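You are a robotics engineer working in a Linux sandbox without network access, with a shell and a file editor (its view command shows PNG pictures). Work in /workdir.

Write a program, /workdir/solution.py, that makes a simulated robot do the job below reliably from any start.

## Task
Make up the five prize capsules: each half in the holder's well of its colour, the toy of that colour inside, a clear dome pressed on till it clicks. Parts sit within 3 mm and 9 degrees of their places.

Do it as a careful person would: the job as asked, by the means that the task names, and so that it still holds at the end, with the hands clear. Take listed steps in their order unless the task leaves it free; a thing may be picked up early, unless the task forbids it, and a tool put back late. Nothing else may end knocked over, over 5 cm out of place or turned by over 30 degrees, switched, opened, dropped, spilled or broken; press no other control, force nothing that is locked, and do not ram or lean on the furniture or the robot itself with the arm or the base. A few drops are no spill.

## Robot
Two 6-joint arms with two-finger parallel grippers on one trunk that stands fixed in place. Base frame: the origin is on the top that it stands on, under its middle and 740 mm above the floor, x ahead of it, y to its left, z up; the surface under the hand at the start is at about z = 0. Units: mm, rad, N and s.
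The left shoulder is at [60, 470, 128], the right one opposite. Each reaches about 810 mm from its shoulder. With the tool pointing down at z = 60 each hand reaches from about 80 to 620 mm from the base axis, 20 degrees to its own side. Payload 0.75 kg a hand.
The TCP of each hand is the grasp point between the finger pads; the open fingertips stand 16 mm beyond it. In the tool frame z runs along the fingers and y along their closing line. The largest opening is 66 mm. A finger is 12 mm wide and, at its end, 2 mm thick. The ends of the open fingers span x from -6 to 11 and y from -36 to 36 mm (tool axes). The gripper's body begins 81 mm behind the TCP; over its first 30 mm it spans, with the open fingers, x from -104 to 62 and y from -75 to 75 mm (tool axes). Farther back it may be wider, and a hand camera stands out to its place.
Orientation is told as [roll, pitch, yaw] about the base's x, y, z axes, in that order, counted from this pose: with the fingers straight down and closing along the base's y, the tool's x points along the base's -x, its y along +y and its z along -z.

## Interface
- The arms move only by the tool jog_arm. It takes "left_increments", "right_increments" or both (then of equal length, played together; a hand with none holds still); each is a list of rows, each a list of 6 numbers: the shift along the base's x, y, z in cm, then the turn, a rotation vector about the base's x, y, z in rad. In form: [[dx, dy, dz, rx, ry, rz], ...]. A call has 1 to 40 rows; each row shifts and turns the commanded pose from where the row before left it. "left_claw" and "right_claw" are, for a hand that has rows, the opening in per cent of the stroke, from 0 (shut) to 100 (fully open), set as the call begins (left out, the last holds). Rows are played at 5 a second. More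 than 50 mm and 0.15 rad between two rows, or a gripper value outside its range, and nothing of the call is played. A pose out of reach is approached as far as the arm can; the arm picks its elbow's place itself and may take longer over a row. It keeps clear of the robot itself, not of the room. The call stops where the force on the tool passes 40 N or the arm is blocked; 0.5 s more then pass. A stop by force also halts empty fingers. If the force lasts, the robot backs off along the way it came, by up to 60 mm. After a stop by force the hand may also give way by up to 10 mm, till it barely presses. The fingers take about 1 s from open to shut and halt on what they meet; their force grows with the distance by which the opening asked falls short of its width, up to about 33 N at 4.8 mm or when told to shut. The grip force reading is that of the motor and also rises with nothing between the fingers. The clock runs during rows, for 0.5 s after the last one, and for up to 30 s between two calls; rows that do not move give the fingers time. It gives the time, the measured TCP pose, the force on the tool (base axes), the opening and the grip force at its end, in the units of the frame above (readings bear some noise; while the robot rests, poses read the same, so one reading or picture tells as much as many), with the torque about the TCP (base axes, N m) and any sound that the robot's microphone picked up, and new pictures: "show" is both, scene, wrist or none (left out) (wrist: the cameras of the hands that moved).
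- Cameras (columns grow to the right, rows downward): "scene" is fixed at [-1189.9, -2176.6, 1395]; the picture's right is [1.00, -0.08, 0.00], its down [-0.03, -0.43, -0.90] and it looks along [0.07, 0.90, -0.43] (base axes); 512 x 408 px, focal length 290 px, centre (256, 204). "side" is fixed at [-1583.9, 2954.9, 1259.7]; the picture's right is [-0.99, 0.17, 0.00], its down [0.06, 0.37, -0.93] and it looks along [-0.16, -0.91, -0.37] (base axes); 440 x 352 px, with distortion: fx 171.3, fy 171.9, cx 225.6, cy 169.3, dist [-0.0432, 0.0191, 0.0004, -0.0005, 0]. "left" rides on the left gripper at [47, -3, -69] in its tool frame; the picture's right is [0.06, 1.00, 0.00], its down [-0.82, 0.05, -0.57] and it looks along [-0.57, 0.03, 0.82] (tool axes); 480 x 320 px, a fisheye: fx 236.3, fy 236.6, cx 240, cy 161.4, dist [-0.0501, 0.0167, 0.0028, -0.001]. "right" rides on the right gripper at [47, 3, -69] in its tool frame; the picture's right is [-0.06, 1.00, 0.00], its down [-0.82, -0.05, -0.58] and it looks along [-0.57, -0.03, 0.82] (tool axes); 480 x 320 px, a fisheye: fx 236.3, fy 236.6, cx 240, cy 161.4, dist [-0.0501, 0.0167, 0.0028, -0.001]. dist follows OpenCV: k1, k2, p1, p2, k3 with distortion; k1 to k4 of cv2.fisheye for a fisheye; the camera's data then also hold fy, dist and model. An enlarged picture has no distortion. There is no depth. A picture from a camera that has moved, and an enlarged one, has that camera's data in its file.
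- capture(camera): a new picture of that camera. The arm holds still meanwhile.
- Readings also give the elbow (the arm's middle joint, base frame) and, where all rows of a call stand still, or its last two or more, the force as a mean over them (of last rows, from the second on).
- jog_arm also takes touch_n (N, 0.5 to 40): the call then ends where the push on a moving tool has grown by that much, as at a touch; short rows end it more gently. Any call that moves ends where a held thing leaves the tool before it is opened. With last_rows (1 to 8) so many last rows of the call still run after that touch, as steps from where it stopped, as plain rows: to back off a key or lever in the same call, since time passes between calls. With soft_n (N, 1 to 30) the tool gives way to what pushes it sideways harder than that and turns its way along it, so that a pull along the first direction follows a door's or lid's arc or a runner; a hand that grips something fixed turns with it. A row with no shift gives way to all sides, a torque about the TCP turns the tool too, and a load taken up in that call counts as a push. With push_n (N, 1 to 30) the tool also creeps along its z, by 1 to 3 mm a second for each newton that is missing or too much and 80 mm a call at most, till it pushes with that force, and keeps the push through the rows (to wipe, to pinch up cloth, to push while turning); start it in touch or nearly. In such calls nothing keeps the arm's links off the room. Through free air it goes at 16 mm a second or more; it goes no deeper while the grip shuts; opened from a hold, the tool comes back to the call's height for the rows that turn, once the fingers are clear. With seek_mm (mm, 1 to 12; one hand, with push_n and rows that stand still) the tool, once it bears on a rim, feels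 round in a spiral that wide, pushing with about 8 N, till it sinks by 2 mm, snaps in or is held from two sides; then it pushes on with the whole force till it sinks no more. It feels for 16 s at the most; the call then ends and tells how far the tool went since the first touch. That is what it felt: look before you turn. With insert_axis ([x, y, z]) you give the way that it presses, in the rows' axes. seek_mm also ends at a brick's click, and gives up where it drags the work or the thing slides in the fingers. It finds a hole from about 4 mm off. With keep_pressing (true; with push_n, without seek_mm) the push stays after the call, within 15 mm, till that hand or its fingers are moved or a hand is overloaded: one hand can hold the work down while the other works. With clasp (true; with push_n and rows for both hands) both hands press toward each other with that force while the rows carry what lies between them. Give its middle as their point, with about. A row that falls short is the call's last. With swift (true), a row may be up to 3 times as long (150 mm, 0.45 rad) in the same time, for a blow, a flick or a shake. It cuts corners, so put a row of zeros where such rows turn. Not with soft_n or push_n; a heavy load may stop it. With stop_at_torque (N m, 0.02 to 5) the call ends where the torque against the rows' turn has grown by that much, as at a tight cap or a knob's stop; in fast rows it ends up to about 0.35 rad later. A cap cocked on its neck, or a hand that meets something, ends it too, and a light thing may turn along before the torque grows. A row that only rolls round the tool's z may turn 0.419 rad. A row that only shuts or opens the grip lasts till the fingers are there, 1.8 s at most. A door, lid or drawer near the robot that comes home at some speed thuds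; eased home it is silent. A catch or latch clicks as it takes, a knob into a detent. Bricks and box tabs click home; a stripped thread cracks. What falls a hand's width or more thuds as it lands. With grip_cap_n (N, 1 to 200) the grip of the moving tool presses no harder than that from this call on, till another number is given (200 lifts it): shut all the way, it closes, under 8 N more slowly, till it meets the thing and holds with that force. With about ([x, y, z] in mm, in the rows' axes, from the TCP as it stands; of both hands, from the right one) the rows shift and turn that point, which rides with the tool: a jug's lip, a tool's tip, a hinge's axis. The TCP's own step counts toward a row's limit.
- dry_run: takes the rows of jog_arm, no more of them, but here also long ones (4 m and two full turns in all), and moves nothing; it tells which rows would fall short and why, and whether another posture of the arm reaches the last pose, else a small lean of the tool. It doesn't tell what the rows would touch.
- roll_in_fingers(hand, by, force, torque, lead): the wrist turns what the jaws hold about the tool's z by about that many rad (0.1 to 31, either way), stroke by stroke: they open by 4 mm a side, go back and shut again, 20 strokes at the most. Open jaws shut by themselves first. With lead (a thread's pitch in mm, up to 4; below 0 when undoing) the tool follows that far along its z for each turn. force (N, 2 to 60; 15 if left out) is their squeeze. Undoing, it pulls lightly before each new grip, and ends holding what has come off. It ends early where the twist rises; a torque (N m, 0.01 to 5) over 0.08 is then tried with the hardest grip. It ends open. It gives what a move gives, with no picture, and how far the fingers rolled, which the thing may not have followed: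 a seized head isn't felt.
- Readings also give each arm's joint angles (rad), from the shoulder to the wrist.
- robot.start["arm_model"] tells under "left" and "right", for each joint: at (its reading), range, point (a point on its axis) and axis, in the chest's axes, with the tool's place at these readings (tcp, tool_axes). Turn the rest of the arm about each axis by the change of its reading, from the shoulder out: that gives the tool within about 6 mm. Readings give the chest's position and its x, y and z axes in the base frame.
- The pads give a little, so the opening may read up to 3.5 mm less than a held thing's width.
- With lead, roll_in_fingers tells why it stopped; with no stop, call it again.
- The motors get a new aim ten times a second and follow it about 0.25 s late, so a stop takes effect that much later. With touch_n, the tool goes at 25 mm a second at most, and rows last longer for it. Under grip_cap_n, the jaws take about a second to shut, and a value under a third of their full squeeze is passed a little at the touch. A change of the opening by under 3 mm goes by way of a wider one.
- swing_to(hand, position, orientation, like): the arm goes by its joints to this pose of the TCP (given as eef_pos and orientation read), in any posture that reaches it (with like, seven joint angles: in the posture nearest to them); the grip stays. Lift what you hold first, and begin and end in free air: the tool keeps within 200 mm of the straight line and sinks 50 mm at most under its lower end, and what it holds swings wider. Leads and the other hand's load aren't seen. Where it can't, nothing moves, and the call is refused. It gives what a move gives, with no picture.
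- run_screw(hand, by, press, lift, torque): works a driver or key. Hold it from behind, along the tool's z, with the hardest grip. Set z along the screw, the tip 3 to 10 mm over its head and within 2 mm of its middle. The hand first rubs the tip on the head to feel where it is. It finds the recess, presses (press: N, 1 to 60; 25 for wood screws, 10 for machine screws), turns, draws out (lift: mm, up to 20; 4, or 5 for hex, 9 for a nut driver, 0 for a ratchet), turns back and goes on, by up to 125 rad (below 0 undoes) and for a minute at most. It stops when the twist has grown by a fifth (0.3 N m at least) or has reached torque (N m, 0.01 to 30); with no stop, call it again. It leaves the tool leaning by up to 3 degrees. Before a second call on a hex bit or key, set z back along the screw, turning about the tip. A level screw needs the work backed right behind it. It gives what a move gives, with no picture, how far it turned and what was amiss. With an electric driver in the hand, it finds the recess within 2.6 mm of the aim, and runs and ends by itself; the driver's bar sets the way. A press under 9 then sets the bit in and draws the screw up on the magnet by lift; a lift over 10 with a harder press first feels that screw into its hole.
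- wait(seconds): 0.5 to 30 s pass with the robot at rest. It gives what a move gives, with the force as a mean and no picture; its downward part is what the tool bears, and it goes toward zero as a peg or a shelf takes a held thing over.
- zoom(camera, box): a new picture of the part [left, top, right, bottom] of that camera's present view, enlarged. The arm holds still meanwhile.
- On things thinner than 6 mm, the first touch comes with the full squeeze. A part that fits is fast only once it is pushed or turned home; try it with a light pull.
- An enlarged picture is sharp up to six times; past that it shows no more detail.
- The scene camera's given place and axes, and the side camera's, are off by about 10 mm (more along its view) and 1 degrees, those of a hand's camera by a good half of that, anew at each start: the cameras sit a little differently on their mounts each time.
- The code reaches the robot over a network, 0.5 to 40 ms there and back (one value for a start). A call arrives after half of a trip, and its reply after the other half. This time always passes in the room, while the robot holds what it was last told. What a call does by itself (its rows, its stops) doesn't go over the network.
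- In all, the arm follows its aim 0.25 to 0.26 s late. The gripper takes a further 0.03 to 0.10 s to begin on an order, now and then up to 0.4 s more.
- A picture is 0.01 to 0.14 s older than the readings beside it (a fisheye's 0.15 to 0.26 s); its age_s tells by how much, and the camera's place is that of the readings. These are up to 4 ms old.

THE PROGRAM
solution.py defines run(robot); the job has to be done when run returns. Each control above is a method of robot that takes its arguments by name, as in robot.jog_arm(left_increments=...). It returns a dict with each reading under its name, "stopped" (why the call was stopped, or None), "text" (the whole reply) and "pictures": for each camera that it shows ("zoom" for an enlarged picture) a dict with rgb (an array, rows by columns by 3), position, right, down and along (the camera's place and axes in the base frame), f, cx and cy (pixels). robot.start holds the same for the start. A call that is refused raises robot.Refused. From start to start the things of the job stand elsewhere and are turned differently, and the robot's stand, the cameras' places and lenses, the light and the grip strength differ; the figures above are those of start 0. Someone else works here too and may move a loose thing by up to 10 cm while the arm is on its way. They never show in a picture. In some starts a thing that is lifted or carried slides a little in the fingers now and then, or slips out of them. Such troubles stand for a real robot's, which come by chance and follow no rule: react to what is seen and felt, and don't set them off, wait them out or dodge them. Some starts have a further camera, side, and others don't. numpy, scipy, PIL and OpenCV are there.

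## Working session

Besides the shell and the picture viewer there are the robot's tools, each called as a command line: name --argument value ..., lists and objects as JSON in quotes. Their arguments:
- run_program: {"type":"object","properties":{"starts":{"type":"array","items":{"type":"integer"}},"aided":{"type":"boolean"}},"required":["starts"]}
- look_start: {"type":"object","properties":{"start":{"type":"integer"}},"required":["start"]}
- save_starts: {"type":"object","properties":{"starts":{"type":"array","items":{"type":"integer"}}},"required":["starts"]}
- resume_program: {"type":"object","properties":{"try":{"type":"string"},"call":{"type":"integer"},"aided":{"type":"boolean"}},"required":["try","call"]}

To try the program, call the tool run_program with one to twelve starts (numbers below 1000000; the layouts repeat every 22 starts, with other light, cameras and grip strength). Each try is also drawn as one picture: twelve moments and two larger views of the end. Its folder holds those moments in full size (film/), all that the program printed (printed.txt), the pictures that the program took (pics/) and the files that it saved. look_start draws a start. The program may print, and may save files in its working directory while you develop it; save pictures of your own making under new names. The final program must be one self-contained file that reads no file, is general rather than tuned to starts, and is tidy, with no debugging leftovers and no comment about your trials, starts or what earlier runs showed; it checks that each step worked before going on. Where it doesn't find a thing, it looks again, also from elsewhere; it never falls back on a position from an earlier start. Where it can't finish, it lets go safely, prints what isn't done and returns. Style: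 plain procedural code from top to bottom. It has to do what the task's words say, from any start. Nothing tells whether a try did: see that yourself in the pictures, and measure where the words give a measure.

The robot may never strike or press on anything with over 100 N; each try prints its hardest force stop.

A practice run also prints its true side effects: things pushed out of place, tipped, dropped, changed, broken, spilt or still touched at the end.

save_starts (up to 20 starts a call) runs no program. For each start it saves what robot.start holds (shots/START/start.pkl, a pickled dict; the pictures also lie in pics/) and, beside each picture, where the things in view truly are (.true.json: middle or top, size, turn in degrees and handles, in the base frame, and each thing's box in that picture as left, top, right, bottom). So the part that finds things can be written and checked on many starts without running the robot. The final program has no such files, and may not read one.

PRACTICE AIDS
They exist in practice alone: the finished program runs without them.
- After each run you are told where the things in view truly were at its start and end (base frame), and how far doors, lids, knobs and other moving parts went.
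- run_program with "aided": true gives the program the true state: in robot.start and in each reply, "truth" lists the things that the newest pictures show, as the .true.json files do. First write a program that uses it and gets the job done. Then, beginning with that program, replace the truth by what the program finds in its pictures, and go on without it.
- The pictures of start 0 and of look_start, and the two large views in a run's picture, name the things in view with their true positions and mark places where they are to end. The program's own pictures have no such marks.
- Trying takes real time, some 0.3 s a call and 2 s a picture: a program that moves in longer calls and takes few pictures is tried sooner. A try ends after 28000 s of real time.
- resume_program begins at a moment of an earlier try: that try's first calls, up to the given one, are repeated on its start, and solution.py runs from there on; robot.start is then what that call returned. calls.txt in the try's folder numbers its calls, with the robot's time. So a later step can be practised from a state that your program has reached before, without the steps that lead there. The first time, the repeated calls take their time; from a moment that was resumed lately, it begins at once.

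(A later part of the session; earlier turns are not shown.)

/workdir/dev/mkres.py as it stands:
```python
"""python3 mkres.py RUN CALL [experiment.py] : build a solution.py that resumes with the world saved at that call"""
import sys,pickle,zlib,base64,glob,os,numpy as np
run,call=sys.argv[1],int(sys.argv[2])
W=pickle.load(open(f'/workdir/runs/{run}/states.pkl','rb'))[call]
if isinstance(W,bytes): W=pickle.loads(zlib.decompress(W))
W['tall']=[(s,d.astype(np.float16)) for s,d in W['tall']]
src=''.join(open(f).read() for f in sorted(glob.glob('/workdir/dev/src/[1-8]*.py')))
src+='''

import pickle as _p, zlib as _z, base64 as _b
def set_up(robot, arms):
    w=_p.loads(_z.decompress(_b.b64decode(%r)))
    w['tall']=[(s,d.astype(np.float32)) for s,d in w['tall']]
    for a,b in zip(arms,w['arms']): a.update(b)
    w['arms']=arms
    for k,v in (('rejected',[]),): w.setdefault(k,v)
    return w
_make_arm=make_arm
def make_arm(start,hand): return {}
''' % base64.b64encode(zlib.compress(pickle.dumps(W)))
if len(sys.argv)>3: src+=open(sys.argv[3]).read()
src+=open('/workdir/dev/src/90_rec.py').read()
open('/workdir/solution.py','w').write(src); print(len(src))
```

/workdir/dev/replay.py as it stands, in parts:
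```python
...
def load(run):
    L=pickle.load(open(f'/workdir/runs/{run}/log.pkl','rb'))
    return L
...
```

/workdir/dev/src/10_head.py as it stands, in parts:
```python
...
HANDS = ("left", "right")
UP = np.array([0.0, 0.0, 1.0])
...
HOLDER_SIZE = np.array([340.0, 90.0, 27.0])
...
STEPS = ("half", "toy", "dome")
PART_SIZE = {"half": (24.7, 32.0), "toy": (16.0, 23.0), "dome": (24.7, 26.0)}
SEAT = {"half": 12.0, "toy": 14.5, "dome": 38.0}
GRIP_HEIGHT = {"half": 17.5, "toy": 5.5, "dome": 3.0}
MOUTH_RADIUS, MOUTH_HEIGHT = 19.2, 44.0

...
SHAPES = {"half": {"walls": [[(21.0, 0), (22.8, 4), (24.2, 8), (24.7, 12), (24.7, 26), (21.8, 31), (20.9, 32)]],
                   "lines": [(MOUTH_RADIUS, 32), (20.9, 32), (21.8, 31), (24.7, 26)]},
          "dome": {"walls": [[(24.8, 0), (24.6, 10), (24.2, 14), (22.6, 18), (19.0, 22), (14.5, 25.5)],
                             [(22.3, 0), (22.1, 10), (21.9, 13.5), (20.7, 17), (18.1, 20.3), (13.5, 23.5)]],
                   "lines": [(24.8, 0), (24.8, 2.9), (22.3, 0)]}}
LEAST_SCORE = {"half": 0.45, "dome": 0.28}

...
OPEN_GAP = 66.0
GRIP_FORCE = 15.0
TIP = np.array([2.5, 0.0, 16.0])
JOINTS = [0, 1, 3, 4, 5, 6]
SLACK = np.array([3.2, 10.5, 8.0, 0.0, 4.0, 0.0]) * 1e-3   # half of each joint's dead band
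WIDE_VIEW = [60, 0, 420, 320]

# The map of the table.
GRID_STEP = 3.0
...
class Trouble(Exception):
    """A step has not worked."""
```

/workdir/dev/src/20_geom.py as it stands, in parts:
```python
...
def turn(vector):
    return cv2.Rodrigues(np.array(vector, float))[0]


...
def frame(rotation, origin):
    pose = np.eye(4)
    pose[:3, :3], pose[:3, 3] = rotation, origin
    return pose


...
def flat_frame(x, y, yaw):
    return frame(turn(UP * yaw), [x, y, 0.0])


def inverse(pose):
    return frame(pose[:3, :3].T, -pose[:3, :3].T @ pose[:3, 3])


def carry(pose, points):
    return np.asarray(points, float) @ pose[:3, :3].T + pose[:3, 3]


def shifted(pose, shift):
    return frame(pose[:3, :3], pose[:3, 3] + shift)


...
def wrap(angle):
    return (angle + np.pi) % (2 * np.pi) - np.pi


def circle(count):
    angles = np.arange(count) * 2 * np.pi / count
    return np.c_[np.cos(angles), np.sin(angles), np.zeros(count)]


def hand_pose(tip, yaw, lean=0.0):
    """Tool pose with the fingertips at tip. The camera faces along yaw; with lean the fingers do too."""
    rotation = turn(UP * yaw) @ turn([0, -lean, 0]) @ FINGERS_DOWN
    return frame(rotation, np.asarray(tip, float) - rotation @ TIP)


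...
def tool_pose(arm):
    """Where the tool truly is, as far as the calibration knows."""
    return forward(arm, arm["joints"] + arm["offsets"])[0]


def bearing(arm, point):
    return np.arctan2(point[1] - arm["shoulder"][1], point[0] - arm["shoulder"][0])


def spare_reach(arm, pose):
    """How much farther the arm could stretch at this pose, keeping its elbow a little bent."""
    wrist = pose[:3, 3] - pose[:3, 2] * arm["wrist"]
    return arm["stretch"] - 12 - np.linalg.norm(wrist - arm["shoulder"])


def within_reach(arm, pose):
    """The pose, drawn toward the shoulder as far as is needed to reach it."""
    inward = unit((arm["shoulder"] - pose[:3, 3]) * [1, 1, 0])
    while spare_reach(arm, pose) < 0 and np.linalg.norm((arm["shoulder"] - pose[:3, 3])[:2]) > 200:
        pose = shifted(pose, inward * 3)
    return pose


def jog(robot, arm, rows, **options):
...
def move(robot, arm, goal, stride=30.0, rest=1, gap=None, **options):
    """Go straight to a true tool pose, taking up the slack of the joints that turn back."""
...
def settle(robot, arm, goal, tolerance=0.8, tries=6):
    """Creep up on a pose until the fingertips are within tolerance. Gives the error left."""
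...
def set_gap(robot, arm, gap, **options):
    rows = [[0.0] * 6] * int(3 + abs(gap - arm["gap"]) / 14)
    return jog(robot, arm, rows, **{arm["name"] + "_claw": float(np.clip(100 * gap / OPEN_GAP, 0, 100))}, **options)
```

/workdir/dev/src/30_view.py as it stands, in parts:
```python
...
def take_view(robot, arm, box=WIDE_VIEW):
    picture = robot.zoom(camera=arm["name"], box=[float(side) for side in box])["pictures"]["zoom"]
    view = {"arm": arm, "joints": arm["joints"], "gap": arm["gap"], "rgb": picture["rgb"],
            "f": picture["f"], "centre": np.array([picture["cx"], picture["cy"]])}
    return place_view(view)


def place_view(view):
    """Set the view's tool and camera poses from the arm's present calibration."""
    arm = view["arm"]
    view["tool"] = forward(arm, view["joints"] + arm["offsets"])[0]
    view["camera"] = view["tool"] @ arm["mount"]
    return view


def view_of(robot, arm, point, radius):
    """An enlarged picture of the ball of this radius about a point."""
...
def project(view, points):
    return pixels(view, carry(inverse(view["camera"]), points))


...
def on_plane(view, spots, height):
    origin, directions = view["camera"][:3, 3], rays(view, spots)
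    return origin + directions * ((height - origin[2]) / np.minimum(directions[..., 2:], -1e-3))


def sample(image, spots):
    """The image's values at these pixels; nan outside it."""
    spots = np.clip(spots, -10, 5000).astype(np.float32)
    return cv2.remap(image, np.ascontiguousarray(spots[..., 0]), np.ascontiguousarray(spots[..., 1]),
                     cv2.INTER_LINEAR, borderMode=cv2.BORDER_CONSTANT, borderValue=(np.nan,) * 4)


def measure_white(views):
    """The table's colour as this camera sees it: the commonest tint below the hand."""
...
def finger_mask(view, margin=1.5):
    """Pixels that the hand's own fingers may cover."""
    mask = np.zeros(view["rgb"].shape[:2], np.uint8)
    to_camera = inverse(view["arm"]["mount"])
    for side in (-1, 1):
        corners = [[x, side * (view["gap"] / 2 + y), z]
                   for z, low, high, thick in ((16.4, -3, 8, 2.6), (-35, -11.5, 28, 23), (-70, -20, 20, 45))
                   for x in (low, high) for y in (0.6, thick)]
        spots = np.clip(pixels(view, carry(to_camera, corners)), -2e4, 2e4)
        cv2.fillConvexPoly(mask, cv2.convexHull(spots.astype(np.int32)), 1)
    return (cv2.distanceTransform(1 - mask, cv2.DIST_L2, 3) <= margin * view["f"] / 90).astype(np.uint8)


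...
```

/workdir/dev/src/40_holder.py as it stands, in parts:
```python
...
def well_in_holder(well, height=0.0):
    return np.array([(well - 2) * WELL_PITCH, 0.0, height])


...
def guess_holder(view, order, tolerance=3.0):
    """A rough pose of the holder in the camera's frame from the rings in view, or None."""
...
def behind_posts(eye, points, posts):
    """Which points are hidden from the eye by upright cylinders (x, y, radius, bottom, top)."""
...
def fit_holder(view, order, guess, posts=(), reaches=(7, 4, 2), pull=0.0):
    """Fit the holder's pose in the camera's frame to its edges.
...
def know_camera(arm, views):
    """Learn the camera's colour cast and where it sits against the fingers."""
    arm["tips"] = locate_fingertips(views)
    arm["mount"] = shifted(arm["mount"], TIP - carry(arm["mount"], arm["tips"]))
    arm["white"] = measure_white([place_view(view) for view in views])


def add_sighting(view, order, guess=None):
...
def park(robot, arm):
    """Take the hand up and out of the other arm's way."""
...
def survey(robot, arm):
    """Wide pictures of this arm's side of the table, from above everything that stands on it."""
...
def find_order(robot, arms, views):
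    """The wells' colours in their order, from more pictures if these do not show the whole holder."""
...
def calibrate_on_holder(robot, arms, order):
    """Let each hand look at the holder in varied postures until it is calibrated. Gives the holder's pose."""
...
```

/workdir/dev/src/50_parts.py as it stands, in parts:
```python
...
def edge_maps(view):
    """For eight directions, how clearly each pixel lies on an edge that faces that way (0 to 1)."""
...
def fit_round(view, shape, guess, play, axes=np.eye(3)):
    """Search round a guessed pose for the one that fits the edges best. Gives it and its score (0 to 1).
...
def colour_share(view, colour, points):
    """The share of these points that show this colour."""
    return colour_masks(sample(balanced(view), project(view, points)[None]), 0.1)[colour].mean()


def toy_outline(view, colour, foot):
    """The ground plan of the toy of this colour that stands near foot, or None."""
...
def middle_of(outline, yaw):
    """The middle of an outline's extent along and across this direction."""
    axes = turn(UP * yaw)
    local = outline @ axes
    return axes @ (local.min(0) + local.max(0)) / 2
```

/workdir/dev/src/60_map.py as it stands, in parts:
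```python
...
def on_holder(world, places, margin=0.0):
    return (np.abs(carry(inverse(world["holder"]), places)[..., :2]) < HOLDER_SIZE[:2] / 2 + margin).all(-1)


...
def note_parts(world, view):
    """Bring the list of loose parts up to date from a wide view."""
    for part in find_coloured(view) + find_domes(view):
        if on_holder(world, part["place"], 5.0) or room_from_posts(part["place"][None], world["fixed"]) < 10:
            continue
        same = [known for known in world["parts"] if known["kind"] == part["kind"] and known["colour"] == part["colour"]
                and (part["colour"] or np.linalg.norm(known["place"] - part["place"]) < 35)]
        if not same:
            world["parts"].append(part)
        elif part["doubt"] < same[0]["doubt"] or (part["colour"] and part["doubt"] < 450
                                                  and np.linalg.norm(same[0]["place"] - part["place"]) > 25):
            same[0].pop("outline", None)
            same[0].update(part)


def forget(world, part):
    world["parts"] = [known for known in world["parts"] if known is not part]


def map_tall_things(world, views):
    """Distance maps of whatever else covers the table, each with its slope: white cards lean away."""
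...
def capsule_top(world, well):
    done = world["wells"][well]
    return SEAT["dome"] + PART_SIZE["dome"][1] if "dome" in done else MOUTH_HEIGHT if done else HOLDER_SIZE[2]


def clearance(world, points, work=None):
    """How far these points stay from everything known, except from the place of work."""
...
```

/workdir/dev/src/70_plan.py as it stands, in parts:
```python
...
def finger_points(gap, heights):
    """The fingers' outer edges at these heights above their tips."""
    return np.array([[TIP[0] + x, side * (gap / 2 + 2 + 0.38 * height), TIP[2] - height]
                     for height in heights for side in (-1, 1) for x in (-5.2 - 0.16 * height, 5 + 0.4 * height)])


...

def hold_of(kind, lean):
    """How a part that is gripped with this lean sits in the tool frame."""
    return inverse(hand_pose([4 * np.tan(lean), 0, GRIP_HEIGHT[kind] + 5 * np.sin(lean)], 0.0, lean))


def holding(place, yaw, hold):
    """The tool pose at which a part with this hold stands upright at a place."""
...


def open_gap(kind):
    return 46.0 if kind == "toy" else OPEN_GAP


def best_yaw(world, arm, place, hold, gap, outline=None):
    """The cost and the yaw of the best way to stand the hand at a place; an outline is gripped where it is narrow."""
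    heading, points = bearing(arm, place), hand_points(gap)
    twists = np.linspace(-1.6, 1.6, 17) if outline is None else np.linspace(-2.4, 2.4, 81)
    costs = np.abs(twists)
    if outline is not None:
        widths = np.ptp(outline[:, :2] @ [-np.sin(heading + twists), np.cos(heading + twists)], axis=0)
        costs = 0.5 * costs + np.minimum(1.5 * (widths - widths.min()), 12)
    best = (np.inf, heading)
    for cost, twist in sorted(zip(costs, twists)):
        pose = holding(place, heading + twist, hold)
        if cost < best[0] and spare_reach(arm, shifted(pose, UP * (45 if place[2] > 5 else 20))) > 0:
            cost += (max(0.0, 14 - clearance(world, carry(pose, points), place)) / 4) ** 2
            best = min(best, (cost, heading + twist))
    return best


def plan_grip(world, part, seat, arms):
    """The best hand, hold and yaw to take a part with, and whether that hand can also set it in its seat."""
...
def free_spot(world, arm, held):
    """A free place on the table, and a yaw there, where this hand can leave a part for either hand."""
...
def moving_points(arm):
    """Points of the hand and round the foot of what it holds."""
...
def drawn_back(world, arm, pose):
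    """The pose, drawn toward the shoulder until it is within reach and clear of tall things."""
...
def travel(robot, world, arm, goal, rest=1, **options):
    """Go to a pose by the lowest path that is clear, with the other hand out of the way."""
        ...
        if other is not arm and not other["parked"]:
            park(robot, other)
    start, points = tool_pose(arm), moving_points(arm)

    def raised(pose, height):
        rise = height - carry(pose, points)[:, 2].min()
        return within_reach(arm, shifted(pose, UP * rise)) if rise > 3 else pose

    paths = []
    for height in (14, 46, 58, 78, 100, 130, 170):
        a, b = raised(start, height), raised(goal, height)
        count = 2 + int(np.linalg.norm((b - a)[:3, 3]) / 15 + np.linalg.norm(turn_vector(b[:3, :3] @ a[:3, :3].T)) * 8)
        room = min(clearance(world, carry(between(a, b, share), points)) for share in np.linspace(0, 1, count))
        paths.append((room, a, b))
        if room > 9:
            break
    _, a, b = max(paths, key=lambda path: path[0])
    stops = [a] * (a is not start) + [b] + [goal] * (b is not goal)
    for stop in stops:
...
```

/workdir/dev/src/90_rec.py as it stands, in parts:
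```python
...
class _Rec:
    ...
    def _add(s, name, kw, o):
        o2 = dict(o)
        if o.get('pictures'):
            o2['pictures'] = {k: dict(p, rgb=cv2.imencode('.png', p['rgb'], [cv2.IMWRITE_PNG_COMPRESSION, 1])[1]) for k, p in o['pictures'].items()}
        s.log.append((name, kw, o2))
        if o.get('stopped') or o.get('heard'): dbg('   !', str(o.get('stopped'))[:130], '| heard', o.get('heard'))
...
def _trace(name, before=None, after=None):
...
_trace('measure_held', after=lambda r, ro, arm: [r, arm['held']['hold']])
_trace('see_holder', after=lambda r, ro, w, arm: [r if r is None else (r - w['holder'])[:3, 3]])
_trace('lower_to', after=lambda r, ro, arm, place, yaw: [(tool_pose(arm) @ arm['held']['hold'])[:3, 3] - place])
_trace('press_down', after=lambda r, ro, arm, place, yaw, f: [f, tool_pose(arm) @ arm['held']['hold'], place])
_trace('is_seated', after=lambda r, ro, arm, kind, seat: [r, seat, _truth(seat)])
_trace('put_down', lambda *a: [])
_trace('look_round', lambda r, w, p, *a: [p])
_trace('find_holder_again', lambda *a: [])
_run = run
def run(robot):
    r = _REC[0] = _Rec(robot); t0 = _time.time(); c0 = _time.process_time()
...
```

resume_program --try "008_start22" --call 243 --aided true

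```text
start 22: the program ran to its end; ended at 701 s after 250 calls; force stops 6, the hardest at 46 N; side effects: none; picture: runs/011_start22/film.png
truly, at the start (base frame, mm): capsule holder middle [317.0, 51.0, 14.0], turned -91.0 degrees; capsule half middle [414.0, -278.0, 16.0], turned -11.0 degrees; toy car middle [476.0, 255.0, 9.0], turned -117.0 degrees; capsule half middle [442.0, -43.0, 16.0], turned 50.0 degrees; toy duck middle [259.0, -158.0, 11.0], turned 98.0 degrees; capsule half middle [490.0, 66.0, 16.0], turned -153.0 degrees; toy frog middle [409.0, 38.0, 9.0], turned -46.0 degrees; capsule half middle [300.0, 426.0, 16.0], turned -7.0 degrees; toy die middle [527.0, 149.0, 10.0], turned 111.0 degrees; capsule half middle [225.0, 303.0, 16.0], turned -10.0 degrees; toy pig middle [280.0, -208.0, 10.0], turned 96.0 degrees; capsule dome middle [319.0, -293.0, 13.0], turned 67.0 degrees; capsule dome middle [531.0, -104.0, 13.0], turned 146.0 degrees; capsule dome middle [495.0, -186.0, 13.0], turned -22.0 degrees; capsule dome middle [438.0, 458.0, 13.0], turned -170.0 degrees; capsule dome middle [474.0, 316.0, 13.0], turned -80.0 degrees
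truly, at the end (base frame, mm): capsule holder middle [317.0, 51.0, 14.0], turned -91.0 degrees; capsule half middle [320.0, 183.0, 28.0], turned 62.0 degrees; toy car middle [483.0, 253.0, 9.0], turned -116.0 degrees; capsule half middle [318.0, 117.0, 28.0], turned 68.0 degrees; toy duck middle [256.0, -159.0, 11.0], turned 98.0 degrees; capsule half middle [317.0, 51.0, 28.0], turned -169.0 degrees; toy frog middle [204.0, 306.0, 9.0], turned -45.0 degrees; capsule half middle [316.0, -14.0, 28.0], turned -58.0 degrees; toy die middle [299.0, 382.0, 10.0], turned 112.0 degrees; capsule half middle [314.0, -81.0, 28.0], turned -29.0 degrees; toy pig middle [278.0, -211.0, 10.0], turned 99.0 degrees; capsule dome middle [319.0, -293.0, 13.0], turned 67.0 degrees; capsule dome middle [531.0, -104.0, 13.0], turned 146.0 degrees; capsule dome middle [495.0, -186.0, 13.0], turned -22.0 degrees; capsule dome middle [438.0, 458.0, 13.0], turned -170.0 degrees; capsule dome middle [474.0, 316.0, 13.0], turned -80.0 degrees
```

```bash
cd /workdir && cut -c1-220 runs/011_start22/dbg.txt | tail -n +3 | grep -v -e measure_part -e '] True'
```

```text
[9]    ! stopped in row 3 (right hand): the force on the tool passed its limit at 42 N (the readings are from after the stop); the commande | heard None
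[9] pig table 0.57 0.68 (-5.60 -6.20 27.60) (-1.60 -1.70 6.10) flip False
[17] pig (0 12) tip [0.8,0.2,11.9] gap 14.40 rose 8.51 9.00 tilt 0 0 0 dyaw 1.00 shift [-1.,0.1]
[23] pig (0 14) tip [0.2,0.,15.] gap 12.20 rose 5.20 6.00 tilt 1 1 0 dyaw 0.00 shift [-1.,0.1]
[31] pig (0 15.50) tip [-0.2,-0.4,15.3] gap 12.90 rose 8.97 10.00 tilt 1 0 0 dyaw 1.00 shift [1.1,0.9]
[36] pig (0 17) tip [-0.4,-0.5,17.3] gap 0.00 rose 5.51 0.00 tilt 0 0 0 dyaw 2.00 shift [-2.,0.2]
[44] pig (-2 14) tip [-2.3,-0.1,14.1] gap 13.30 rose 9.03 10.00 tilt 0 0 0 dyaw 0.00 shift [2.8,-1.5]
[51] pig (2 14) tip [2.4,0.2,14.5] gap 12.90 rose 8.62 9.00 tilt 0 1 0 dyaw 0.00 shift [1.7,-2.3]
[59]    ! stopped in row 4 (right hand): the force on the tool passed its limit at 42 N (the readings are from after the stop); the commande | heard None
[59] duck table 0.62 0.43 (-3.90 -8.20 24.70) (1.30 1.60 1.40) flip False
[67] duck (0 9.50) tip [0.1,1.8,9.5] gap 15.90 rose 11.20 12.00 tilt 1 1 0 dyaw 0.00 shift [1.,-0.1]
[73] duck (0 11) tip [0.6,0.2,11.2] gap 14.10 rose 9.51 10.00 tilt 0 0 0 dyaw -1.00 shift [0.7,-2.1]
[79] duck (0 13) tip [-0.4,0.5,12.7] gap 12.90 rose 9.11 9.00 tilt 1 1 0 dyaw 0.00 shift [0.9,-1.1]
[87] duck (0 15) tip [-0.4,-0.5,15.1] gap 11.80 rose 10.39 10.00 tilt 0 0 0 dyaw -1.00 shift [2.8,-1.4]
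[95] duck (3 13) tip [1.4,0.3,11.8] gap 14.10 rose 10.71 11.00 tilt 0 0 0 dyaw -1.00 shift [3.,-0.4]
[103] duck (3 15) tip [2.,0.6,14.9] gap 11.80 rose 9.31 10.00 tilt 0 1 0 dyaw 0.00 shift [2.7,-2.4]
[108] duck (3 17) tip [3.1,-0.1,15.8] gap 11.10 rose 9.40 9.00 tilt 0 0 0 dyaw 0.00 shift [-1.8,1.3]
[116] duck (5 15) tip [3.8,0.1,14.1] gap 12.60 rose 10.90 11.00 tilt 0 0 0 dyaw 0.00 shift [1.8,-1.3]
[138]    ! stopped in row 5 (left hand): the force on the tool passed its limit at 46 N (the readings are from after the stop); the commanded | heard None
[139]    ! stopped in row 4 (left hand): the force on the tool passed its limit at 41 N (the readings are from after the stop); the commanded | heard None
[139] frog table 0.81 0.67 (-0.70 1.20 1.20) (0.30 -0.30 5.40) flip False
[144] frog (0 10) tip [-0.,0.,9.6] gap 16.30 rose 6.72 7.00 tilt 1 1 0 dyaw 0.00 shift [-1.4,-0.]
[150] frog (0 11.50) tip [0.3,0.1,11.8] gap 15.90 rose 13.02 13.00 tilt 0 1 0 dyaw 0.00 shift [2.1,0.7]
[155] frog (0 13) tip [0.2,0.1,13.3] gap 13.70 rose 9.58 10.00 tilt 0 1 0 dyaw 0.00 shift [-0.7,0.7]
[159] frog (0 14.50) tip [-0.,-0.1,15.7] gap 0.00 rose 4.85 0.00 tilt 0 0 0 dyaw 0.00 shift [0.,0.]
[166] frog (2 13) tip [2.5,-0.1,12.5] gap 14.40 rose 10.18 10.00 tilt 1 1 0 dyaw 0.00 shift [-2.1,0.7]
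[174] car table 2.03 1.98 (-8.90 3.70 19.80) (-15.00 7.90 25.90) flip False
[182] car (0 12) tip [0.6,0.5,14.] gap 12.20 rose 8.07 8.00 tilt 0 0 0 dyaw 0.00 shift [0.4,1.3]
[187] car (0 13.50) tip [0.3,0.3,14.3] gap 12.20 rose 6.43 6.00 tilt 0 0 0 dyaw 0.00 shift [0.,0.]
[194] car (0 15) tip [0.2,1.9,16.5] gap 0.00 rose 4.28 0.00 tilt 0 0 0 dyaw 0.00 shift [0.5,5.8]
[199]    ! stopped in row 5 (left hand): the held thing left the tool; the commanded pose is now the measured one | heard None
[201] car (0 16.50) tip [0.1,-0.4,15.8] gap 0.00 rose 5.77 0.00 tilt 0 0 0 dyaw 0.00 shift [0.5,1.3]
[220]    ! stopped in row 6 (left hand): the force on the tool passed its limit at 42 N (the readings are from after the stop); the commanded | heard None
[221]    ! stopped in row 4 (left hand): the force on the tool passed its limit at 43 N (the readings are from after the stop); the commanded | heard None
[221] die table 1.60 1.58 (-2.60 0.40 3.60) (-3.90 -0.60 6.70) flip True
[229] die (0 13) tip [0.7,0.9,12.9] gap 18.50 rose 8.91 8.00 tilt 0 0 0 dyaw 0.00 shift [-4.1,0.5]
[235] die (0 14.50) tip [-0.1,0.1,15.5] gap 18.50 rose 11.02 11.00 tilt 0 1 0 dyaw 0.00 shift [-0.4,-0.9]
[243] die (0 16) tip [0.3,0.4,15.8] gap 18.50 rose 9.86 10.00 tilt 0 1 0 dyaw 0.00 shift [-0.4,-0.9]
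[249] die (0 17.50) tip [-0.3,-0.2,18.3] gap 18.50 rose 13.33 13.00 tilt 0 1 0 dyaw 1.00 shift [0.2,-2.2]
[250] real 278.34 cpu 2.63
```

```bash
cd /workdir/dev && python3 - <<'E'
import pickle
L=pickle.load(open('../runs/010_start22/log.pkl','rb'))
for i,(n,kw,o) in enumerate(L):
    for h in ('left','right'):
        c=kw.get(h+'_claw')
        if c and 20<c<40 and i<260: print(round(L[i-1][2][h+'_finger_gap'],1),round(c*.66,1),o[h+'_finger_gap'],L[i+1][2][h+'_finger_gap'],round(o['time']-L[i-1][2]['time'],1),end=' | ')
E
python3 - <<'E'
import re
def sub(f,a,b,n=1):
    s=open('/workdir/dev/src/'+f).read(); assert s.count(a)>=1,(f,a); open('/workdir/dev/src/'+f,'w').write(s.replace(a,b) if n==0 else s.replace(a,b,n))
sub('10_head.py','''SEAT = {"half": 12.0, "toy": 14.5, "dome": 38.0}
GRIP_HEIGHT = {"half": 17.5, "toy": 5.5, "dome": 3.0}
''','''SEAT = {"half": 12.0, "toy": 16.0, "dome": 38.0}
GRIP_HEIGHT = {"half": 17.5, "dome": 5.0}
# Toys are held by their tops, for the fingers reach only a little way into a half.
TOY_GRIP_HEIGHT = {"red": 12.0, "yellow": 13.0, "green": 11.0, "blue": 14.5, "pink": 13.0}
''')
sub('10_head.py','GRIP_FORCE = 15.0\n','GRIP_FORCE = 15.0\nGUARD_FORCE = 15.0\n')
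sub('10_head.py','WIDE_VIEW = [60, 0, 420, 320]\n','WIDE_VIEW = [60, 0, 420, 320]\nVIEW_SIZE = 480\n')
sub('30_view.py','mask = np.zeros(view["rgb"].shape[:2], np.uint8)','mask = np.zeros((VIEW_SIZE, VIEW_SIZE), np.uint8)')
sub('40_holder.py','''    arm["white"] = measure_white([place_view(view) for view in views])
''','''    arm["white"] = measure_white([place_view(view) for view in views])
    arm["wide"] = {"f": views[0]["f"], "centre": views[0]["centre"]}
''')
sub('70_plan.py','side * (gap / 2 + 2 + 0.38 * height)','side * (gap / 2 + 2.6 + 0.38 * height)')
sub('70_plan.py','''def hold_of(kind, lean):
    """How a part that is gripped with this lean sits in the tool frame."""
    return inverse(hand_pose([4 * np.tan(lean), 0, GRIP_HEIGHT[kind] + 5 * np.sin(lean)], 0.0, lean))
''','''def grip_height(part):
    """How high the fingertips take a part: a toy lower each time that it has got away."""
    if part["kind"] == "toy":
        return max(TOY_GRIP_HEIGHT[part["colour"]] - 3.0 * part.get("missed", 0), 5.0)
    return GRIP_HEIGHT[part["kind"]]


def hold_of(part, lean):
    """How a part that is gripped with this lean sits in the tool frame."""
    rise = 0.0 if part["kind"] == "toy" else 5 * np.sin(lean)
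    return inverse(hand_pose([4 * np.tan(lean), 0, grip_height(part) + rise], 0.0, lean))
''')
sub('70_plan.py','''        pose = holding(place, heading + twist, hold)
        if cost < best[0] and spare_reach(arm, shifted(pose, UP * (45 if place[2] > 5 else 20))) > 0:
            cost += (max(0.0, 14 - clearance(world, carry(pose, points), place)) / 4) ** 2
''','''        pose = holding(place, heading + twist, hold)
        spare = spare_reach(arm, shifted(pose, UP * (45 if place[2] > 5 else 20)))
        if cost < best[0] and spare > 0:
            cost += (max(0.0, 32 - spare) / 10) ** 2
            cost += (max(0.0, 14 - clearance(world, carry(pose, points), place)) / 4) ** 2
''')
sub('70_plan.py','hold_of(kind, lean)','hold_of(part, lean)',0)
sub('70_plan.py','''    paths = []
    for height in (14, 46, 58, 78, 100, 130, 170):
''','''    paths, near = [], np.linalg.norm((goal - start)[:2, 3]) < 70
    for height in (14, 46, 58, 78, 100, 130, 170)[0 if near else 1:]:
''')
E
```

```text
15.5 17.6 18.5 18.5 1.7 | 15.5 17.6 18.1 18.1 1.7 | 15.5 17.6 17.0 17.0 1.9 | 15.5 17.9 21.1 18.1 1.7 | 15.5 17.9 20.7 17.8 1.7 | 17.4 19.4 19.2 19.2 1.9 | 17.0 19.4 18.5 18.5 2.4 | 16.3 18.7 17.0 18.5 1.7 | 17.4 19.4 20.7 19.6 2.6 | 18.1 20.2 20.0 20.0 1.9 | 20.0 22.4 22.9 22.9 1.9 | 18.9 21.3 20.7 20.7 1.6 | 18.1 20.5 18.1 20.4 1.9 | 20.4 22.8 23.3 23.3 1.1 | 18.1 20.5 20.7 20.7 1.6 | 21.8 24.2 23.7 23.7 1.1 | 18.5 20.9 20.7 20.7 1.7 | 18.1 20.5 20.4 20.4 1.1 | 21.1 23.5 24.1 24.1 1.6 | 14.8 16.8 17.4 17.4 1.7 | 14.8 16.8 16.6 16.6 1.9 | 15.2 17.2 16.6 16.6 1.7 | 14.8 16.8 16.3 16.3 1.9 | 
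```

```bash
cd /workdir/dev && cat > src/80_job.py <<'E'
# ---------------------------------------------------------------- finding and gripping

def known_part(world, kind, well):
    """The loose part that this well needs next, or None. Domes and open capsules are paired from left to right."""
    if kind != "dome":
        return next((part for part in world["parts"]
                     if part["kind"] == kind and part["colour"] == world["order"][well]), None)
    bare = [other for other in range(5) if "dome" not in world["wells"][other]]
    bare.sort(key=lambda other: carry(world["holder"], well_in_holder(other))[1])
    domes = sorted((part for part in world["parts"] if part["kind"] == kind), key=lambda part: -part["score"])
    domes = [part for part in domes[:len(bare)] if part["score"] >= min(domes[0]["score"], 0.07)]
    for part in domes:
        if part.get("meant for") == well:
            return part
    domes.sort(key=lambda part: part["place"][1])
    return domes[bare.index(well) * len(domes) // len(bare)] if domes else None


def nearest_arm(world, place):
    return min(world["arms"], key=lambda arm: np.linalg.norm((arm["shoulder"] - place)[:2]))


def look_round(robot, world, place, twist=0.0, height=170.0):
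    """A wide view from above a place, entered in the list of parts."""
    arm = nearest_arm(world, place)
    pose = hand_pose(place * [1, 1, 0] + UP * height, bearing(arm, place) + twist)
    travel(robot, world, arm, drawn_back(world, arm, pose), rest=3, gap=OPEN_GAP)
    view = take_view(robot, arm)
    note_parts(world, view)
    return view


def search(robot, world, kind, well):
    """The part that a well needs next; if it is not known, look all over the table for it."""
    spots = [(x, y) for y in range(375, -376, -150) for x in ((130, 300, 470) if y % 300 == 75 else (470, 300, 130))]
    for x, y in [(None, None)] + spots:
        if x is not None:
            look_round(robot, world, np.array([x, y, 0.0]))
        part = known_part(world, kind, well)
        if part:
            return part
    raise Trouble("it was not found")


def measure_part(robot, arm, part, play):
    """Find a part on the table within play of its noted place, and note where it is. Tells whether it is there."""
    kind, place = part["kind"], part["place"]
    view = view_of(robot, arm, place + UP * 13, PART_SIZE[kind][0] + 12 + play)
    if kind == "toy":
        outline = toy_outline(view, part["colour"], place)
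        if outline is None:
            return False
        part.update(outline=outline, place=middle_of(outline, 0.0), doubt=100.0)
        return True
    pose, score = fit_round(view, SHAPES[kind], frame(np.eye(3), place), [0, 0, 0, play, play, 2.4])
    if score < LEAST_SCORE[kind] or (kind == "half" and colour_share(
            view, part["colour"], carry(pose, circle(24) * 21 + UP * 30)) < 0.5):
        return False
    part.update(place=pose[:3, 3] * [1, 1, 0], doubt=100.0, score=0.2)
    return True


def backed_off(pose, distance):
    return shifted(pose, -pose[:3, 2] * distance)


def grip_part(robot, world, part, seat):
    """Measure a loose part from close by and take it. Gives the arm and whether it can seat the part itself."""
    kind = part["kind"]
    plan = plan_grip(world, part, seat, world["arms"])
    arm, above = plan["arm"], PART_SIZE[kind][1] - grip_height(part)
    if plan["cost"] == np.inf:
        forget(world, part)
        raise Trouble("it is out of reach")
    look = backed_off(holding(part["place"], plan["yaw"], plan["hold"]), 70 - grip_height(part))
    if kind == "toy":
        look = shifted(look, (part["place"] - (look @ arm["mount"])[:3, 3]) * [1, 1, 0])
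    travel(robot, world, arm, drawn_back(world, arm, look), rest=3, gap=OPEN_GAP)
    expected = part["place"]
    note_parts(world, take_view(robot, arm))
    if np.linalg.norm(part["place"] - expected) > 25:
        raise Trouble("it has been moved")
    if not measure_part(robot, arm, part, 12.0):
        forget(world, part)
        if kind == "dome":
            world["not domes"].append(part)
        if kind != "dome" or part["score"] > 0.07:
            look_round(robot, world, expected)
        raise Trouble("it is not where it was seen")

    plan = plan_grip(world, part, seat, [arm])
    if plan["cost"] == np.inf:
        raise Trouble("it is out of this hand's reach")
    if kind == "toy":
        part["place"] = middle_of(part["outline"], plan["yaw"])
    place = part["place"]
    grip = holding(place, plan["yaw"], plan["hold"])
    travel(robot, world, arm, backed_off(grip, above + 12), gap=open_gap(kind))
    move(robot, arm, backed_off(grip, above + 7), stride=6.0)
    blocked = move(robot, arm, backed_off(grip, 1.5), stride=5.0, touch_n=GUARD_FORCE)["stopped"]
    if not blocked:
        settle(robot, arm, grip, 0.9, 4)
    jog(robot, arm, [[0.0] * 6])
    if blocked or not measure_part(robot, arm, part, 5.0) \
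            or np.linalg.norm(part["place"] - place) > (6 if kind == "toy" else 3):
        move(robot, arm, backed_off(grip, 50), stride=12.0)
        raise Trouble("it is not between the fingers")

    set_gap(robot, arm, 0.0, grip_cap_n=GRIP_FORCE)
    if not (8 < arm["gap"] < 34 if kind == "toy" else 43 < arm["gap"] < 52):
        part["missed"] = part.get("missed", 0) + 1
        set_gap(robot, arm, open_gap(kind))
        move(robot, arm, backed_off(grip, 50), stride=12.0)
        raise Trouble("the fingers missed it")
    hold = inverse(tool_pose(arm)) @ frame(turn(UP * plan["yaw"]), place if kind == "toy" else part["place"])
    hold[1, 3] = 0.0
    arm["held"] = {"kind": kind, "colour": part["colour"], "hold": hold, "gap": arm["gap"]}
    forget(world, part)
    if kind == "toy":
        arm["held"]["ends"] = ends_of_held_toy(robot, arm)
    move(robot, arm, shifted(tool_pose(arm), UP * 16), stride=6.0, rest=0)
    return arm, plan["direct"] and not (kind == "toy" and arm["gap"] > 24)


def ends_of_held_toy(robot, arm):
    """How far the held toy seems to reach to either side along the pads, or None."""
    pose = tool_pose(arm) @ arm["held"]["hold"]
    outline = toy_outline(view_of(robot, arm, carry(pose, UP * 13), 36.0), arm["held"]["colour"], pose[:3, 3])
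    return None if outline is None else np.sort(carry(inverse(pose), outline)[:, 0])[[0, -1]]


def measure_held(robot, arm):
    """See how the part sits in the fingers now. Tells whether it was seen well."""
    held, tool = arm["held"], tool_pose(arm)
    guess, kind = tool @ held["hold"], held["kind"]
    if kind == "toy":
        ends = ends_of_held_toy(robot, arm)
        if ends is None or held["ends"] is None or np.ptp(ends - held["ends"]) > 3:
            return False
        held["hold"] = held["hold"] @ frame(np.eye(3), [np.mean(ends - held["ends"]), 0, 0])
        return True
    view = view_of(robot, arm, carry(guess, UP * 13), PART_SIZE[kind][0] + 20)
    pose, score = fit_round(view, SHAPES[kind], guess, [1.6, 1.6, 0, 1.6, 1.6, 1.6], tool[:3, :3])
    far_pose, far_score = fit_round(view, SHAPES[kind], guess, [1.6, 13, 0, 10, 0.8, 10], tool[:3, :3])
    if far_score > score + 0.02:
        pose, score = far_pose, far_score
    if score >= LEAST_SCORE[kind]:
        held["hold"] = inverse(tool) @ pose
    return score >= LEAST_SCORE[kind]


def rise(robot, arm, height, **options):
    move(robot, arm, within_reach(arm, shifted(tool_pose(arm), UP * height)), **options)


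def let_go(robot, arm, gap):
    """Open the fingers and draw them straight up."""
    arm["held"] = None
    set_gap(robot, arm, gap)
    rise(robot, arm, 22.0, stride=6.0, rest=0)
    rise(robot, arm, 35.0, stride=15.0, rest=3)


def put_down(robot, world, arm, well=None):
    """Stand the held part on a free place of the table."""
    held = arm["held"]
    place, yaw = free_spot(world, arm, held)
    travel(robot, world, arm, holding(place + UP * 16, yaw, held["hold"]), rest=3)
    measure_held(robot, arm)
    move(robot, arm, holding(place + UP * 8, yaw, held["hold"]), stride=5.0)
    press_down(robot, arm, place, yaw, 7.0)
    let_go(robot, arm, open_gap(held["kind"]))
    world["parts"].append({"kind": held["kind"], "colour": held["colour"], "place": place, "doubt": 300.0,
                           "score": 0.2, "meant for": well})


# ---------------------------------------------------------------- seating

def seat_of(world, kind, well):
    return carry(world["holder"], well_in_holder(well, SEAT[kind]))


def see_holder(robot, world, arm):
    """The holder's pose as this hand sees it from here, or None."""
    view, to_holder = take_view(robot, arm), inverse(world["holder"])
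    posts = [(*well_in_holder(well)[:2], 26.5, HOLDER_SIZE[2], capsule_top(world, well) + 1)
             for well in range(5) if world["wells"][well]]
    if arm["held"]:
        posts.append(held_post(arm, to_holder @ view["tool"]))
    guess = inverse(view["camera"]) @ world["holder"]
    pose, count, _ = fit_holder(view, world["order"], guess, posts, (8, 4, 2), 400.0)
    return view["camera"] @ pose if count >= 60 else None


def see_seat(robot, world, arm, well):
    """Where the held part's foot has to go, as this hand sees it from here, or None."""
    kind = arm["held"]["kind"]
    if kind == "half":
        holder = see_holder(robot, world, arm)
        return None if holder is None else carry(holder, well_in_holder(well, SEAT[kind]))
    expected = seat_of(world, "half", well)
    view = view_of(robot, arm, expected + UP * 26, 40.0)
    pose, score = fit_round(view, SHAPES["half"], frame(np.eye(3), expected), [0, 0, 0, 8, 8, 3.2])
    if score < LEAST_SCORE["half"] or colour_share(view, world["order"][well], carry(pose, circle(24) * 21 + UP * 30)) < 0.5:
        return None
    return pose[:3, 3] + UP * (SEAT[kind] - SEAT["half"])


def find_holder_again(robot, world, arm):
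    """Look for the holder from higher up, and note where it stands now."""
    middle = carry(world["holder"], UP * 170)
    across = np.arctan2(world["holder"][1, 1], world["holder"][0, 1])
    across += np.pi * (abs(wrap(across - bearing(arm, middle))) > np.pi / 2)
    for back, twist in ((0, 0.0), (-70, 0.0), (70, 0.0), (0, 0.7), (0, -0.7)):
        pose = hand_pose(middle + turn(UP * across) @ [40 + back, 0, 0], across + twist)
        travel(robot, world, arm, drawn_back(world, arm, pose), rest=3)
        view = take_view(robot, arm)
        guess = guess_holder(view, world["order"], 8.0)
        pose, count, _ = (None, 0, None) if guess is None else fit_holder(
            view, world["order"], guess, (), (12, 7, 4, 2))
        if count >= 70:
            pose = view["camera"] @ pose
            world["holder"] = flat_frame(*pose[:2, 3], np.arctan2(pose[1, 0], pose[0, 0]))
            return
    raise Trouble("the holder was not found again")


def held_post(arm, tool):
    """The held part as an upright cylinder (x, y, radius, bottom, top) with the tool at this pose."""
    x, y, z = (tool @ arm["held"]["hold"])[:3, 3]
    radius, height = PART_SIZE[arm["held"]["kind"]]
    return x, y, radius + 3, z - 2, z + height + 2


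def watching_poses(world, arm, seat, yaw, height):
    """Poses round a well, best first: the well is not hidden, and the held part shows against the bare table."""
    held, view = arm["held"], dict(arm["wide"], arm=arm, gap=arm["gap"])
    fingers, points = finger_mask(view, 4.0).astype(np.float32), moving_points(arm)
    rim = seat * [1, 1, 0] + circle(24) * 31 + UP * (HOLDER_SIZE[2] if held["kind"] == "half" else 38)
    options = []
    for aside in np.vstack([circle(12) * 50, circle(12) * 72]):
        pose = holding(seat * [1, 1, 0] + aside + UP * height, yaw, held["hold"])
        view["camera"] = pose @ arm["mount"]
        eye = view["camera"][:3, 3]
        hidden = (sample(fingers, project(view, rim)[None])[0] != 0) | behind_posts(eye, rim, [held_post(arm, pose)])
        behind = on_plane(view, project(view, carry(pose @ held["hold"], circle(8) * 18 + UP * 10)), 30.0)
        slant = np.linalg.norm((seat - eye)[:2]) / (eye[2] - 40)
        cost = 12 * hidden.mean() + on_holder(world, behind).mean() + 1.5 * slant ** 2 + np.linalg.norm(aside) / 60
        cost += max(0, 12 - spare_reach(arm, pose)) / 3 + max(0, 10 - clearance(world, carry(pose, points)))
        options.append((cost, pose))
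    return [pose for _, pose in sorted(options, key=lambda option: option[0])]


def line_up(robot, world, arm, well):
    """Bring the held part beside its well and measure both. Gives the seat and the yaw to set it in with."""
    held = arm["held"]
    for attempt in range(5):
        seat = seat_of(world, held["kind"], well)
        cost, yaw = best_yaw(world, arm, seat, held["hold"], held["gap"] + 8)
        if cost == np.inf:
            raise Trouble("its well is out of this hand's reach")
        height = max(capsule_top(world, other) for other in range(5)) + 12
        pose = watching_poses(world, arm, seat, yaw, height)[2 * attempt]
        travel(robot, world, arm, drawn_back(world, arm, pose), rest=3)
        seen, seat = measure_held(robot, arm), see_seat(robot, world, arm, well)
        if seat is None and attempt % 2:
            find_holder_again(robot, world, arm)
        elif seat is not None and (seen or (held["kind"] == "toy" and attempt > 0)):
            move(robot, arm, within_reach(arm, holding(seat * [1, 1, 0] + UP * height, yaw, held["hold"])), 20.0, 0)
            return seat, yaw
    raise Trouble("it could not be lined up with its well")


def lower_to(robot, arm, place, yaw):
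    """Lower the held part to just this place, correcting its course on the way."""
    goal = holding(place, yaw, arm["held"]["hold"])
    for above in (9.0, 4.0):
        move(robot, arm, shifted(goal, UP * above), stride=8.0)
    settle(robot, arm, goal, 0.8)


def held_height(arm):
    return (tool_pose(arm) @ arm["held"]["hold"])[2, 3]


def press_down(robot, arm, place, yaw, force):
    """Move the held part toward a place below it until it meets this much resistance."""
    return move(robot, arm, holding(place, yaw, arm["held"]["hold"]), stride=2.0, touch_n=force)["stopped"]


def seat_half(robot, arm, seat, yaw):
    lower_to(robot, arm, seat + UP * 18, yaw)
    press_down(robot, arm, seat, yaw, 7.0)
    if held_height(arm) > seat[2] + 7:
        return False
    let_go(robot, arm, 57.0)
    return True


def seat_toy(robot, arm, seat, yaw):
    """Let the toy go as deep in the half as the opening fingers fit."""
    held = arm["held"]
    gap, depth = held["gap"] + 3.6, MOUTH_HEIGHT - SEAT["toy"]
    fingers = carry(inverse(held["hold"]), finger_points(gap, np.arange(0, 30, 0.25)))
    fits = fingers[np.linalg.norm(fingers[:, :2], axis=1) > MOUTH_RADIUS - 0.3, 2].min()
    mouth, place = seat + UP * depth, seat + UP * max(depth - fits, 0.5)
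    lower_to(robot, arm, mouth + UP * 2, yaw)
    if not press_down(robot, arm, place + UP * 2, yaw, 7.0):
        settle(robot, arm, holding(place, yaw, held["hold"]), 0.8, 3)
    if held_height(arm) > min(place[2] + 8, mouth[2] - 5):
        return False
    arm["held"] = None
    set_gap(robot, arm, gap)
    # Above the toy the fingers close a little, so that the half cannot cling to them.
    rise(robot, arm, 11.0, stride=4.0)
    rise(robot, arm, 50.0, stride=12.0, rest=3, gap=gap - 6)
    set_gap(robot, arm, open_gap("toy"))
    return True


def seat_dome(robot, arm, seat, yaw):
    """Press the dome onto the half's neck until it clicks."""
    lower_to(robot, arm, seat + UP * 9, yaw)
    arm["heard"] = ""
    for force in (8.0, 13.0):
        press_down(robot, arm, seat - UP * 2.5 * force, yaw, force)
        if clicked(arm):
            settle(robot, arm, holding(seat, yaw, arm["held"]["hold"]), 1.0, 1)
            let_go(robot, arm, 57.0)
            return True
        if held_height(arm) > seat[2] + 5:
            break
    return False


def clicked(arm):
    return "snap" in arm["heard"] or "click" in arm["heard"]


def floor_detail(view, seat):
    """How much there is to see on the floor of a half: little if it is empty."""
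    inside = project(view, (seat * [1, 1, 0] + UP * 26 + circle(24)[:, None] * np.linspace(0, 11, 12)[:, None]))
    return float(np.nanmean(sample(edge_maps(view).max(0), inside)))


def is_seated(robot, arm, kind, seat):
    """Whether a picture from above shows the part in its seat."""
    view = view_of(robot, arm, seat * [1, 1, 0] + UP * 38, 42.0)
    detail = floor_detail(view, seat)
    shape = "half" if kind == "toy" else kind
    guess = frame(np.eye(3), seat + UP * (SEAT[shape] - SEAT[kind]))
    return fit_round(view, SHAPES[shape], guess, [1.6, 1.6, 0, 4, 4, 2.4])[1] >= LEAST_SCORE[shape]


def fit_part(robot, world, kind, well):
    """One attempt to fetch the part that a well needs next and to seat it. Tells whether it is in place."""
    part = search(robot, world, kind, well)
    arm, direct = grip_part(robot, world, part, seat_of(world, kind, well))
    for _ in range(3 if direct else 0):
        seat, yaw = line_up(robot, world, arm, well)
        if {"half": seat_half, "toy": seat_toy, "dome": seat_dome}[kind](robot, arm, seat, yaw):
            return is_seated(robot, arm, kind, seat)
        rise(robot, arm, 25.0, stride=6.0)
    put_down(robot, world, arm, well)
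    return False


# ---------------------------------------------------------------- the job

def set_up(robot, arms):
    """Calibrate both hands and map the table."""
    views = []
    for arm in arms:
        park(robot, arm)
    for arm in arms:
        own = survey(robot, arm)
        park(robot, arm)
        know_camera(arm, own)
        views += own
    order = find_order(robot, arms, views)
    world = {"arms": arms, "order": order, "holder": calibrate_on_holder(robot, arms, order),
             "parts": [], "not domes": [], "wells": [[] for _ in order], "fixed": [(0.0, 0.0, 50.0, 150.0)]}
    for arm in arms:
        world["fixed"] += [(*arm["shoulder"][:2], 105.0, 22.0), (*arm["shoulder"][:2], 65.0, 150.0)]
    for view in views:
        note_parts(world, place_view(view))
    world["tall"] = map_tall_things(world, views)
    return world


def run(robot):
    arms = [make_arm(robot.start, hand) for hand in HANDS]
    world = set_up(robot, arms)
    for kind in STEPS:
        for well in range(5):
            for attempt in range(5):
                if len(world["wells"][well]) != STEPS.index(kind):
                    break
                try:
                    if fit_part(robot, world, kind, well):
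                        world["wells"][well].append(kind)
                except Trouble as trouble:
                    print(world["order"][well], kind, trouble)
                    for arm in arms:
                        if arm["held"]:
                            put_down(robot, world, arm)
                    if "not found" in str(trouble):
                        break
    for arm in arms:
        park(robot, arm)
    print(world["wells"])


E
python3 - <<'E'
def sub(f,a,b,n=1):
    s=open('/workdir/dev/src/'+f).read(); assert s.count(a)>=1,(f,a); open('/workdir/dev/src/'+f,'w').write(s.replace(a,b) if n==0 else s.replace(a,b,n))
sub('60_map.py','''        same = [known''','''        if part["kind"] == "dome" and any(np.linalg.norm(other["place"] - part["place"]) < 25
                                          and part["score"] < min(other["score"] + 0.03, 0.08) for other in world["not domes"]):
            continue
        same = [known''')
sub('10_head.py','LEAST_SCORE = {"half": 0.45, "dome": 0.28}','LEAST_SCORE = {"half": 0.42, "dome": 0.33}')
sub('90_rec.py',"_trace('put_down', lambda *a: [])","""_trace('put_down', lambda *a: [])
_trace('floor_detail', after=lambda r, *a: [r])
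_trace('see_seat', after=lambda r, ro, w, arm, well: [r if r is None else r - seat_of(w, arm['held']['kind'], well)])
_trace('ends_of_held_toy', after=lambda r, *a: [r])
_trace('settle', after=lambda r, ro, arm, goal, *a: [r, 'spare %d' % spare_reach(arm, goal)])""")
sub('90_rec.py',"_trace('see_holder', after=lambda r, ro, w, arm: [r if r is None else (r - w['holder'])[:3, 3]])\n","")
sub('mkres.py',"(('rejected',[]),)","(('not domes',[]),)")
sub('mkres.py',"    w['arms']=arms\n","    w['arms']=arms\n    for a in arms: a.setdefault('wide',WIDE)\n")
import pickle
L=pickle.load(open('/workdir/runs/008_start22/log.pkl','rb')); p=L[260][2]['pictures']['zoom']; print(p['f'],p['cx'],p['cy'])
sub('mkres.py',"_make_arm=make_arm","WIDE={'f':%r,'centre':np.array([%r,%r])}\n_make_arm=make_arm"%(float(p['f']),float(p['cx']),float(p['cy'])))
E
python3 mkres.py 008_start22 243
```

```text
165940Traceback (most recent call last):
  File "<stdin>", line 14, in <module>
  File "<stdin>", line 2, in sub
FileNotFoundError: [Errno 2] No such file or directory: '/workdir/dev/src/mkres.py'
```

resume_program --try "008_start22" --call 243 --aided true

```text
start 22: the program crashed; ended at 331 s after 15 calls; force stops 0; side effects: pc car is still touched; picture: runs/012_start22/film.png
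truly, at the start (base frame, mm): capsule holder middle [317.0, 51.0, 14.0], turned -91.0 degrees; capsule half middle [414.0, -278.0, 16.0], turned -11.0 degrees; toy car middle [476.0, 255.0, 9.0], turned -117.0 degrees; capsule half middle [442.0, -43.0, 16.0], turned 50.0 degrees; toy duck middle [259.0, -158.0, 11.0], turned 98.0 degrees; capsule half middle [490.0, 66.0, 16.0], turned -153.0 degrees; toy frog middle [409.0, 38.0, 9.0], turned -46.0 degrees; capsule half middle [300.0, 426.0, 16.0], turned -7.0 degrees; toy die middle [527.0, 149.0, 10.0], turned 111.0 degrees; capsule half middle [225.0, 303.0, 16.0], turned -10.0 degrees; toy pig middle [280.0, -208.0, 10.0], turned 96.0 degrees; capsule dome middle [319.0, -293.0, 13.0], turned 67.0 degrees; capsule dome middle [531.0, -104.0, 13.0], turned 146.0 degrees; capsule dome middle [495.0, -186.0, 13.0], turned -22.0 degrees; capsule dome middle [438.0, 458.0, 13.0], turned -170.0 degrees; capsule dome middle [474.0, 316.0, 13.0], turned -80.0 degrees
truly, at the end (base frame, mm): capsule holder middle [317.0, 51.0, 14.0], turned -91.0 degrees; capsule half middle [320.0, 183.0, 28.0], turned 62.0 degrees; toy car middle [478.0, 254.0, 21.0], turned -117.0 degrees; capsule half middle [318.0, 117.0, 28.0], turned 68.0 degrees; toy duck middle [259.0, -158.0, 11.0], turned 98.0 degrees; capsule half middle [317.0, 51.0, 28.0], turned -169.0 degrees; toy frog middle [409.0, 38.0, 9.0], turned -46.0 degrees; capsule half middle [316.0, -14.0, 28.0], turned -58.0 degrees; capsule half middle [314.0, -81.0, 28.0], turned -29.0 degrees; toy pig middle [280.0, -208.0, 10.0], turned 96.0 degrees; capsule dome middle [319.0, -293.0, 13.0], turned 67.0 degrees; capsule dome middle [531.0, -104.0, 13.0],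 turned 146.0 degrees; capsule dome middle [495.0, -186.0, 13.0], turned -22.0 degrees; capsule dome middle [438.0, 458.0, 13.0], turned -170.0 degrees; capsule dome middle [474.0, 316.0, 13.0], turned -80.0 degrees; leaflet middle [693.0, -13.0, 133.0], turned -90.0 degrees
Traceback (most recent call last):
  File "solution.py", line 1539, in run
    _run(r)
    ~~~~^^^
  File "solution.py", line 1433, in run
    if fit_part(robot, world, kind, well):
       ~~~~~~~~^^^^^^^^^^^^^^^^^^^^^^^^^^
  File "solution.py", line 1497, in g
    try: r = f(*a, **k)
             ~^^^^^^^^^
  File "solution.py", line 1393, in fit_part
    seat, yaw = line_up(robot, world, arm, well)
                ~~~~~~~^^^^^^^^^^^^^^^^^^^^^^^^^
  File "solution.py", line 1296, in line_up
    pose = watching_poses(world, arm, seat, yaw, height)[2 * attempt]
           ~~~~~~~~~~~~~~^^^^^^^^^^^^^^^^^^^^^^^^^^^^^^^
  File "solution.py", line 1270, in watching_poses
    held, view = arm["held"], dict(arm["wide"], arm=arm, gap=arm["gap"])
                                   ~~~^^^^^^^^
KeyError: 'wide'
```

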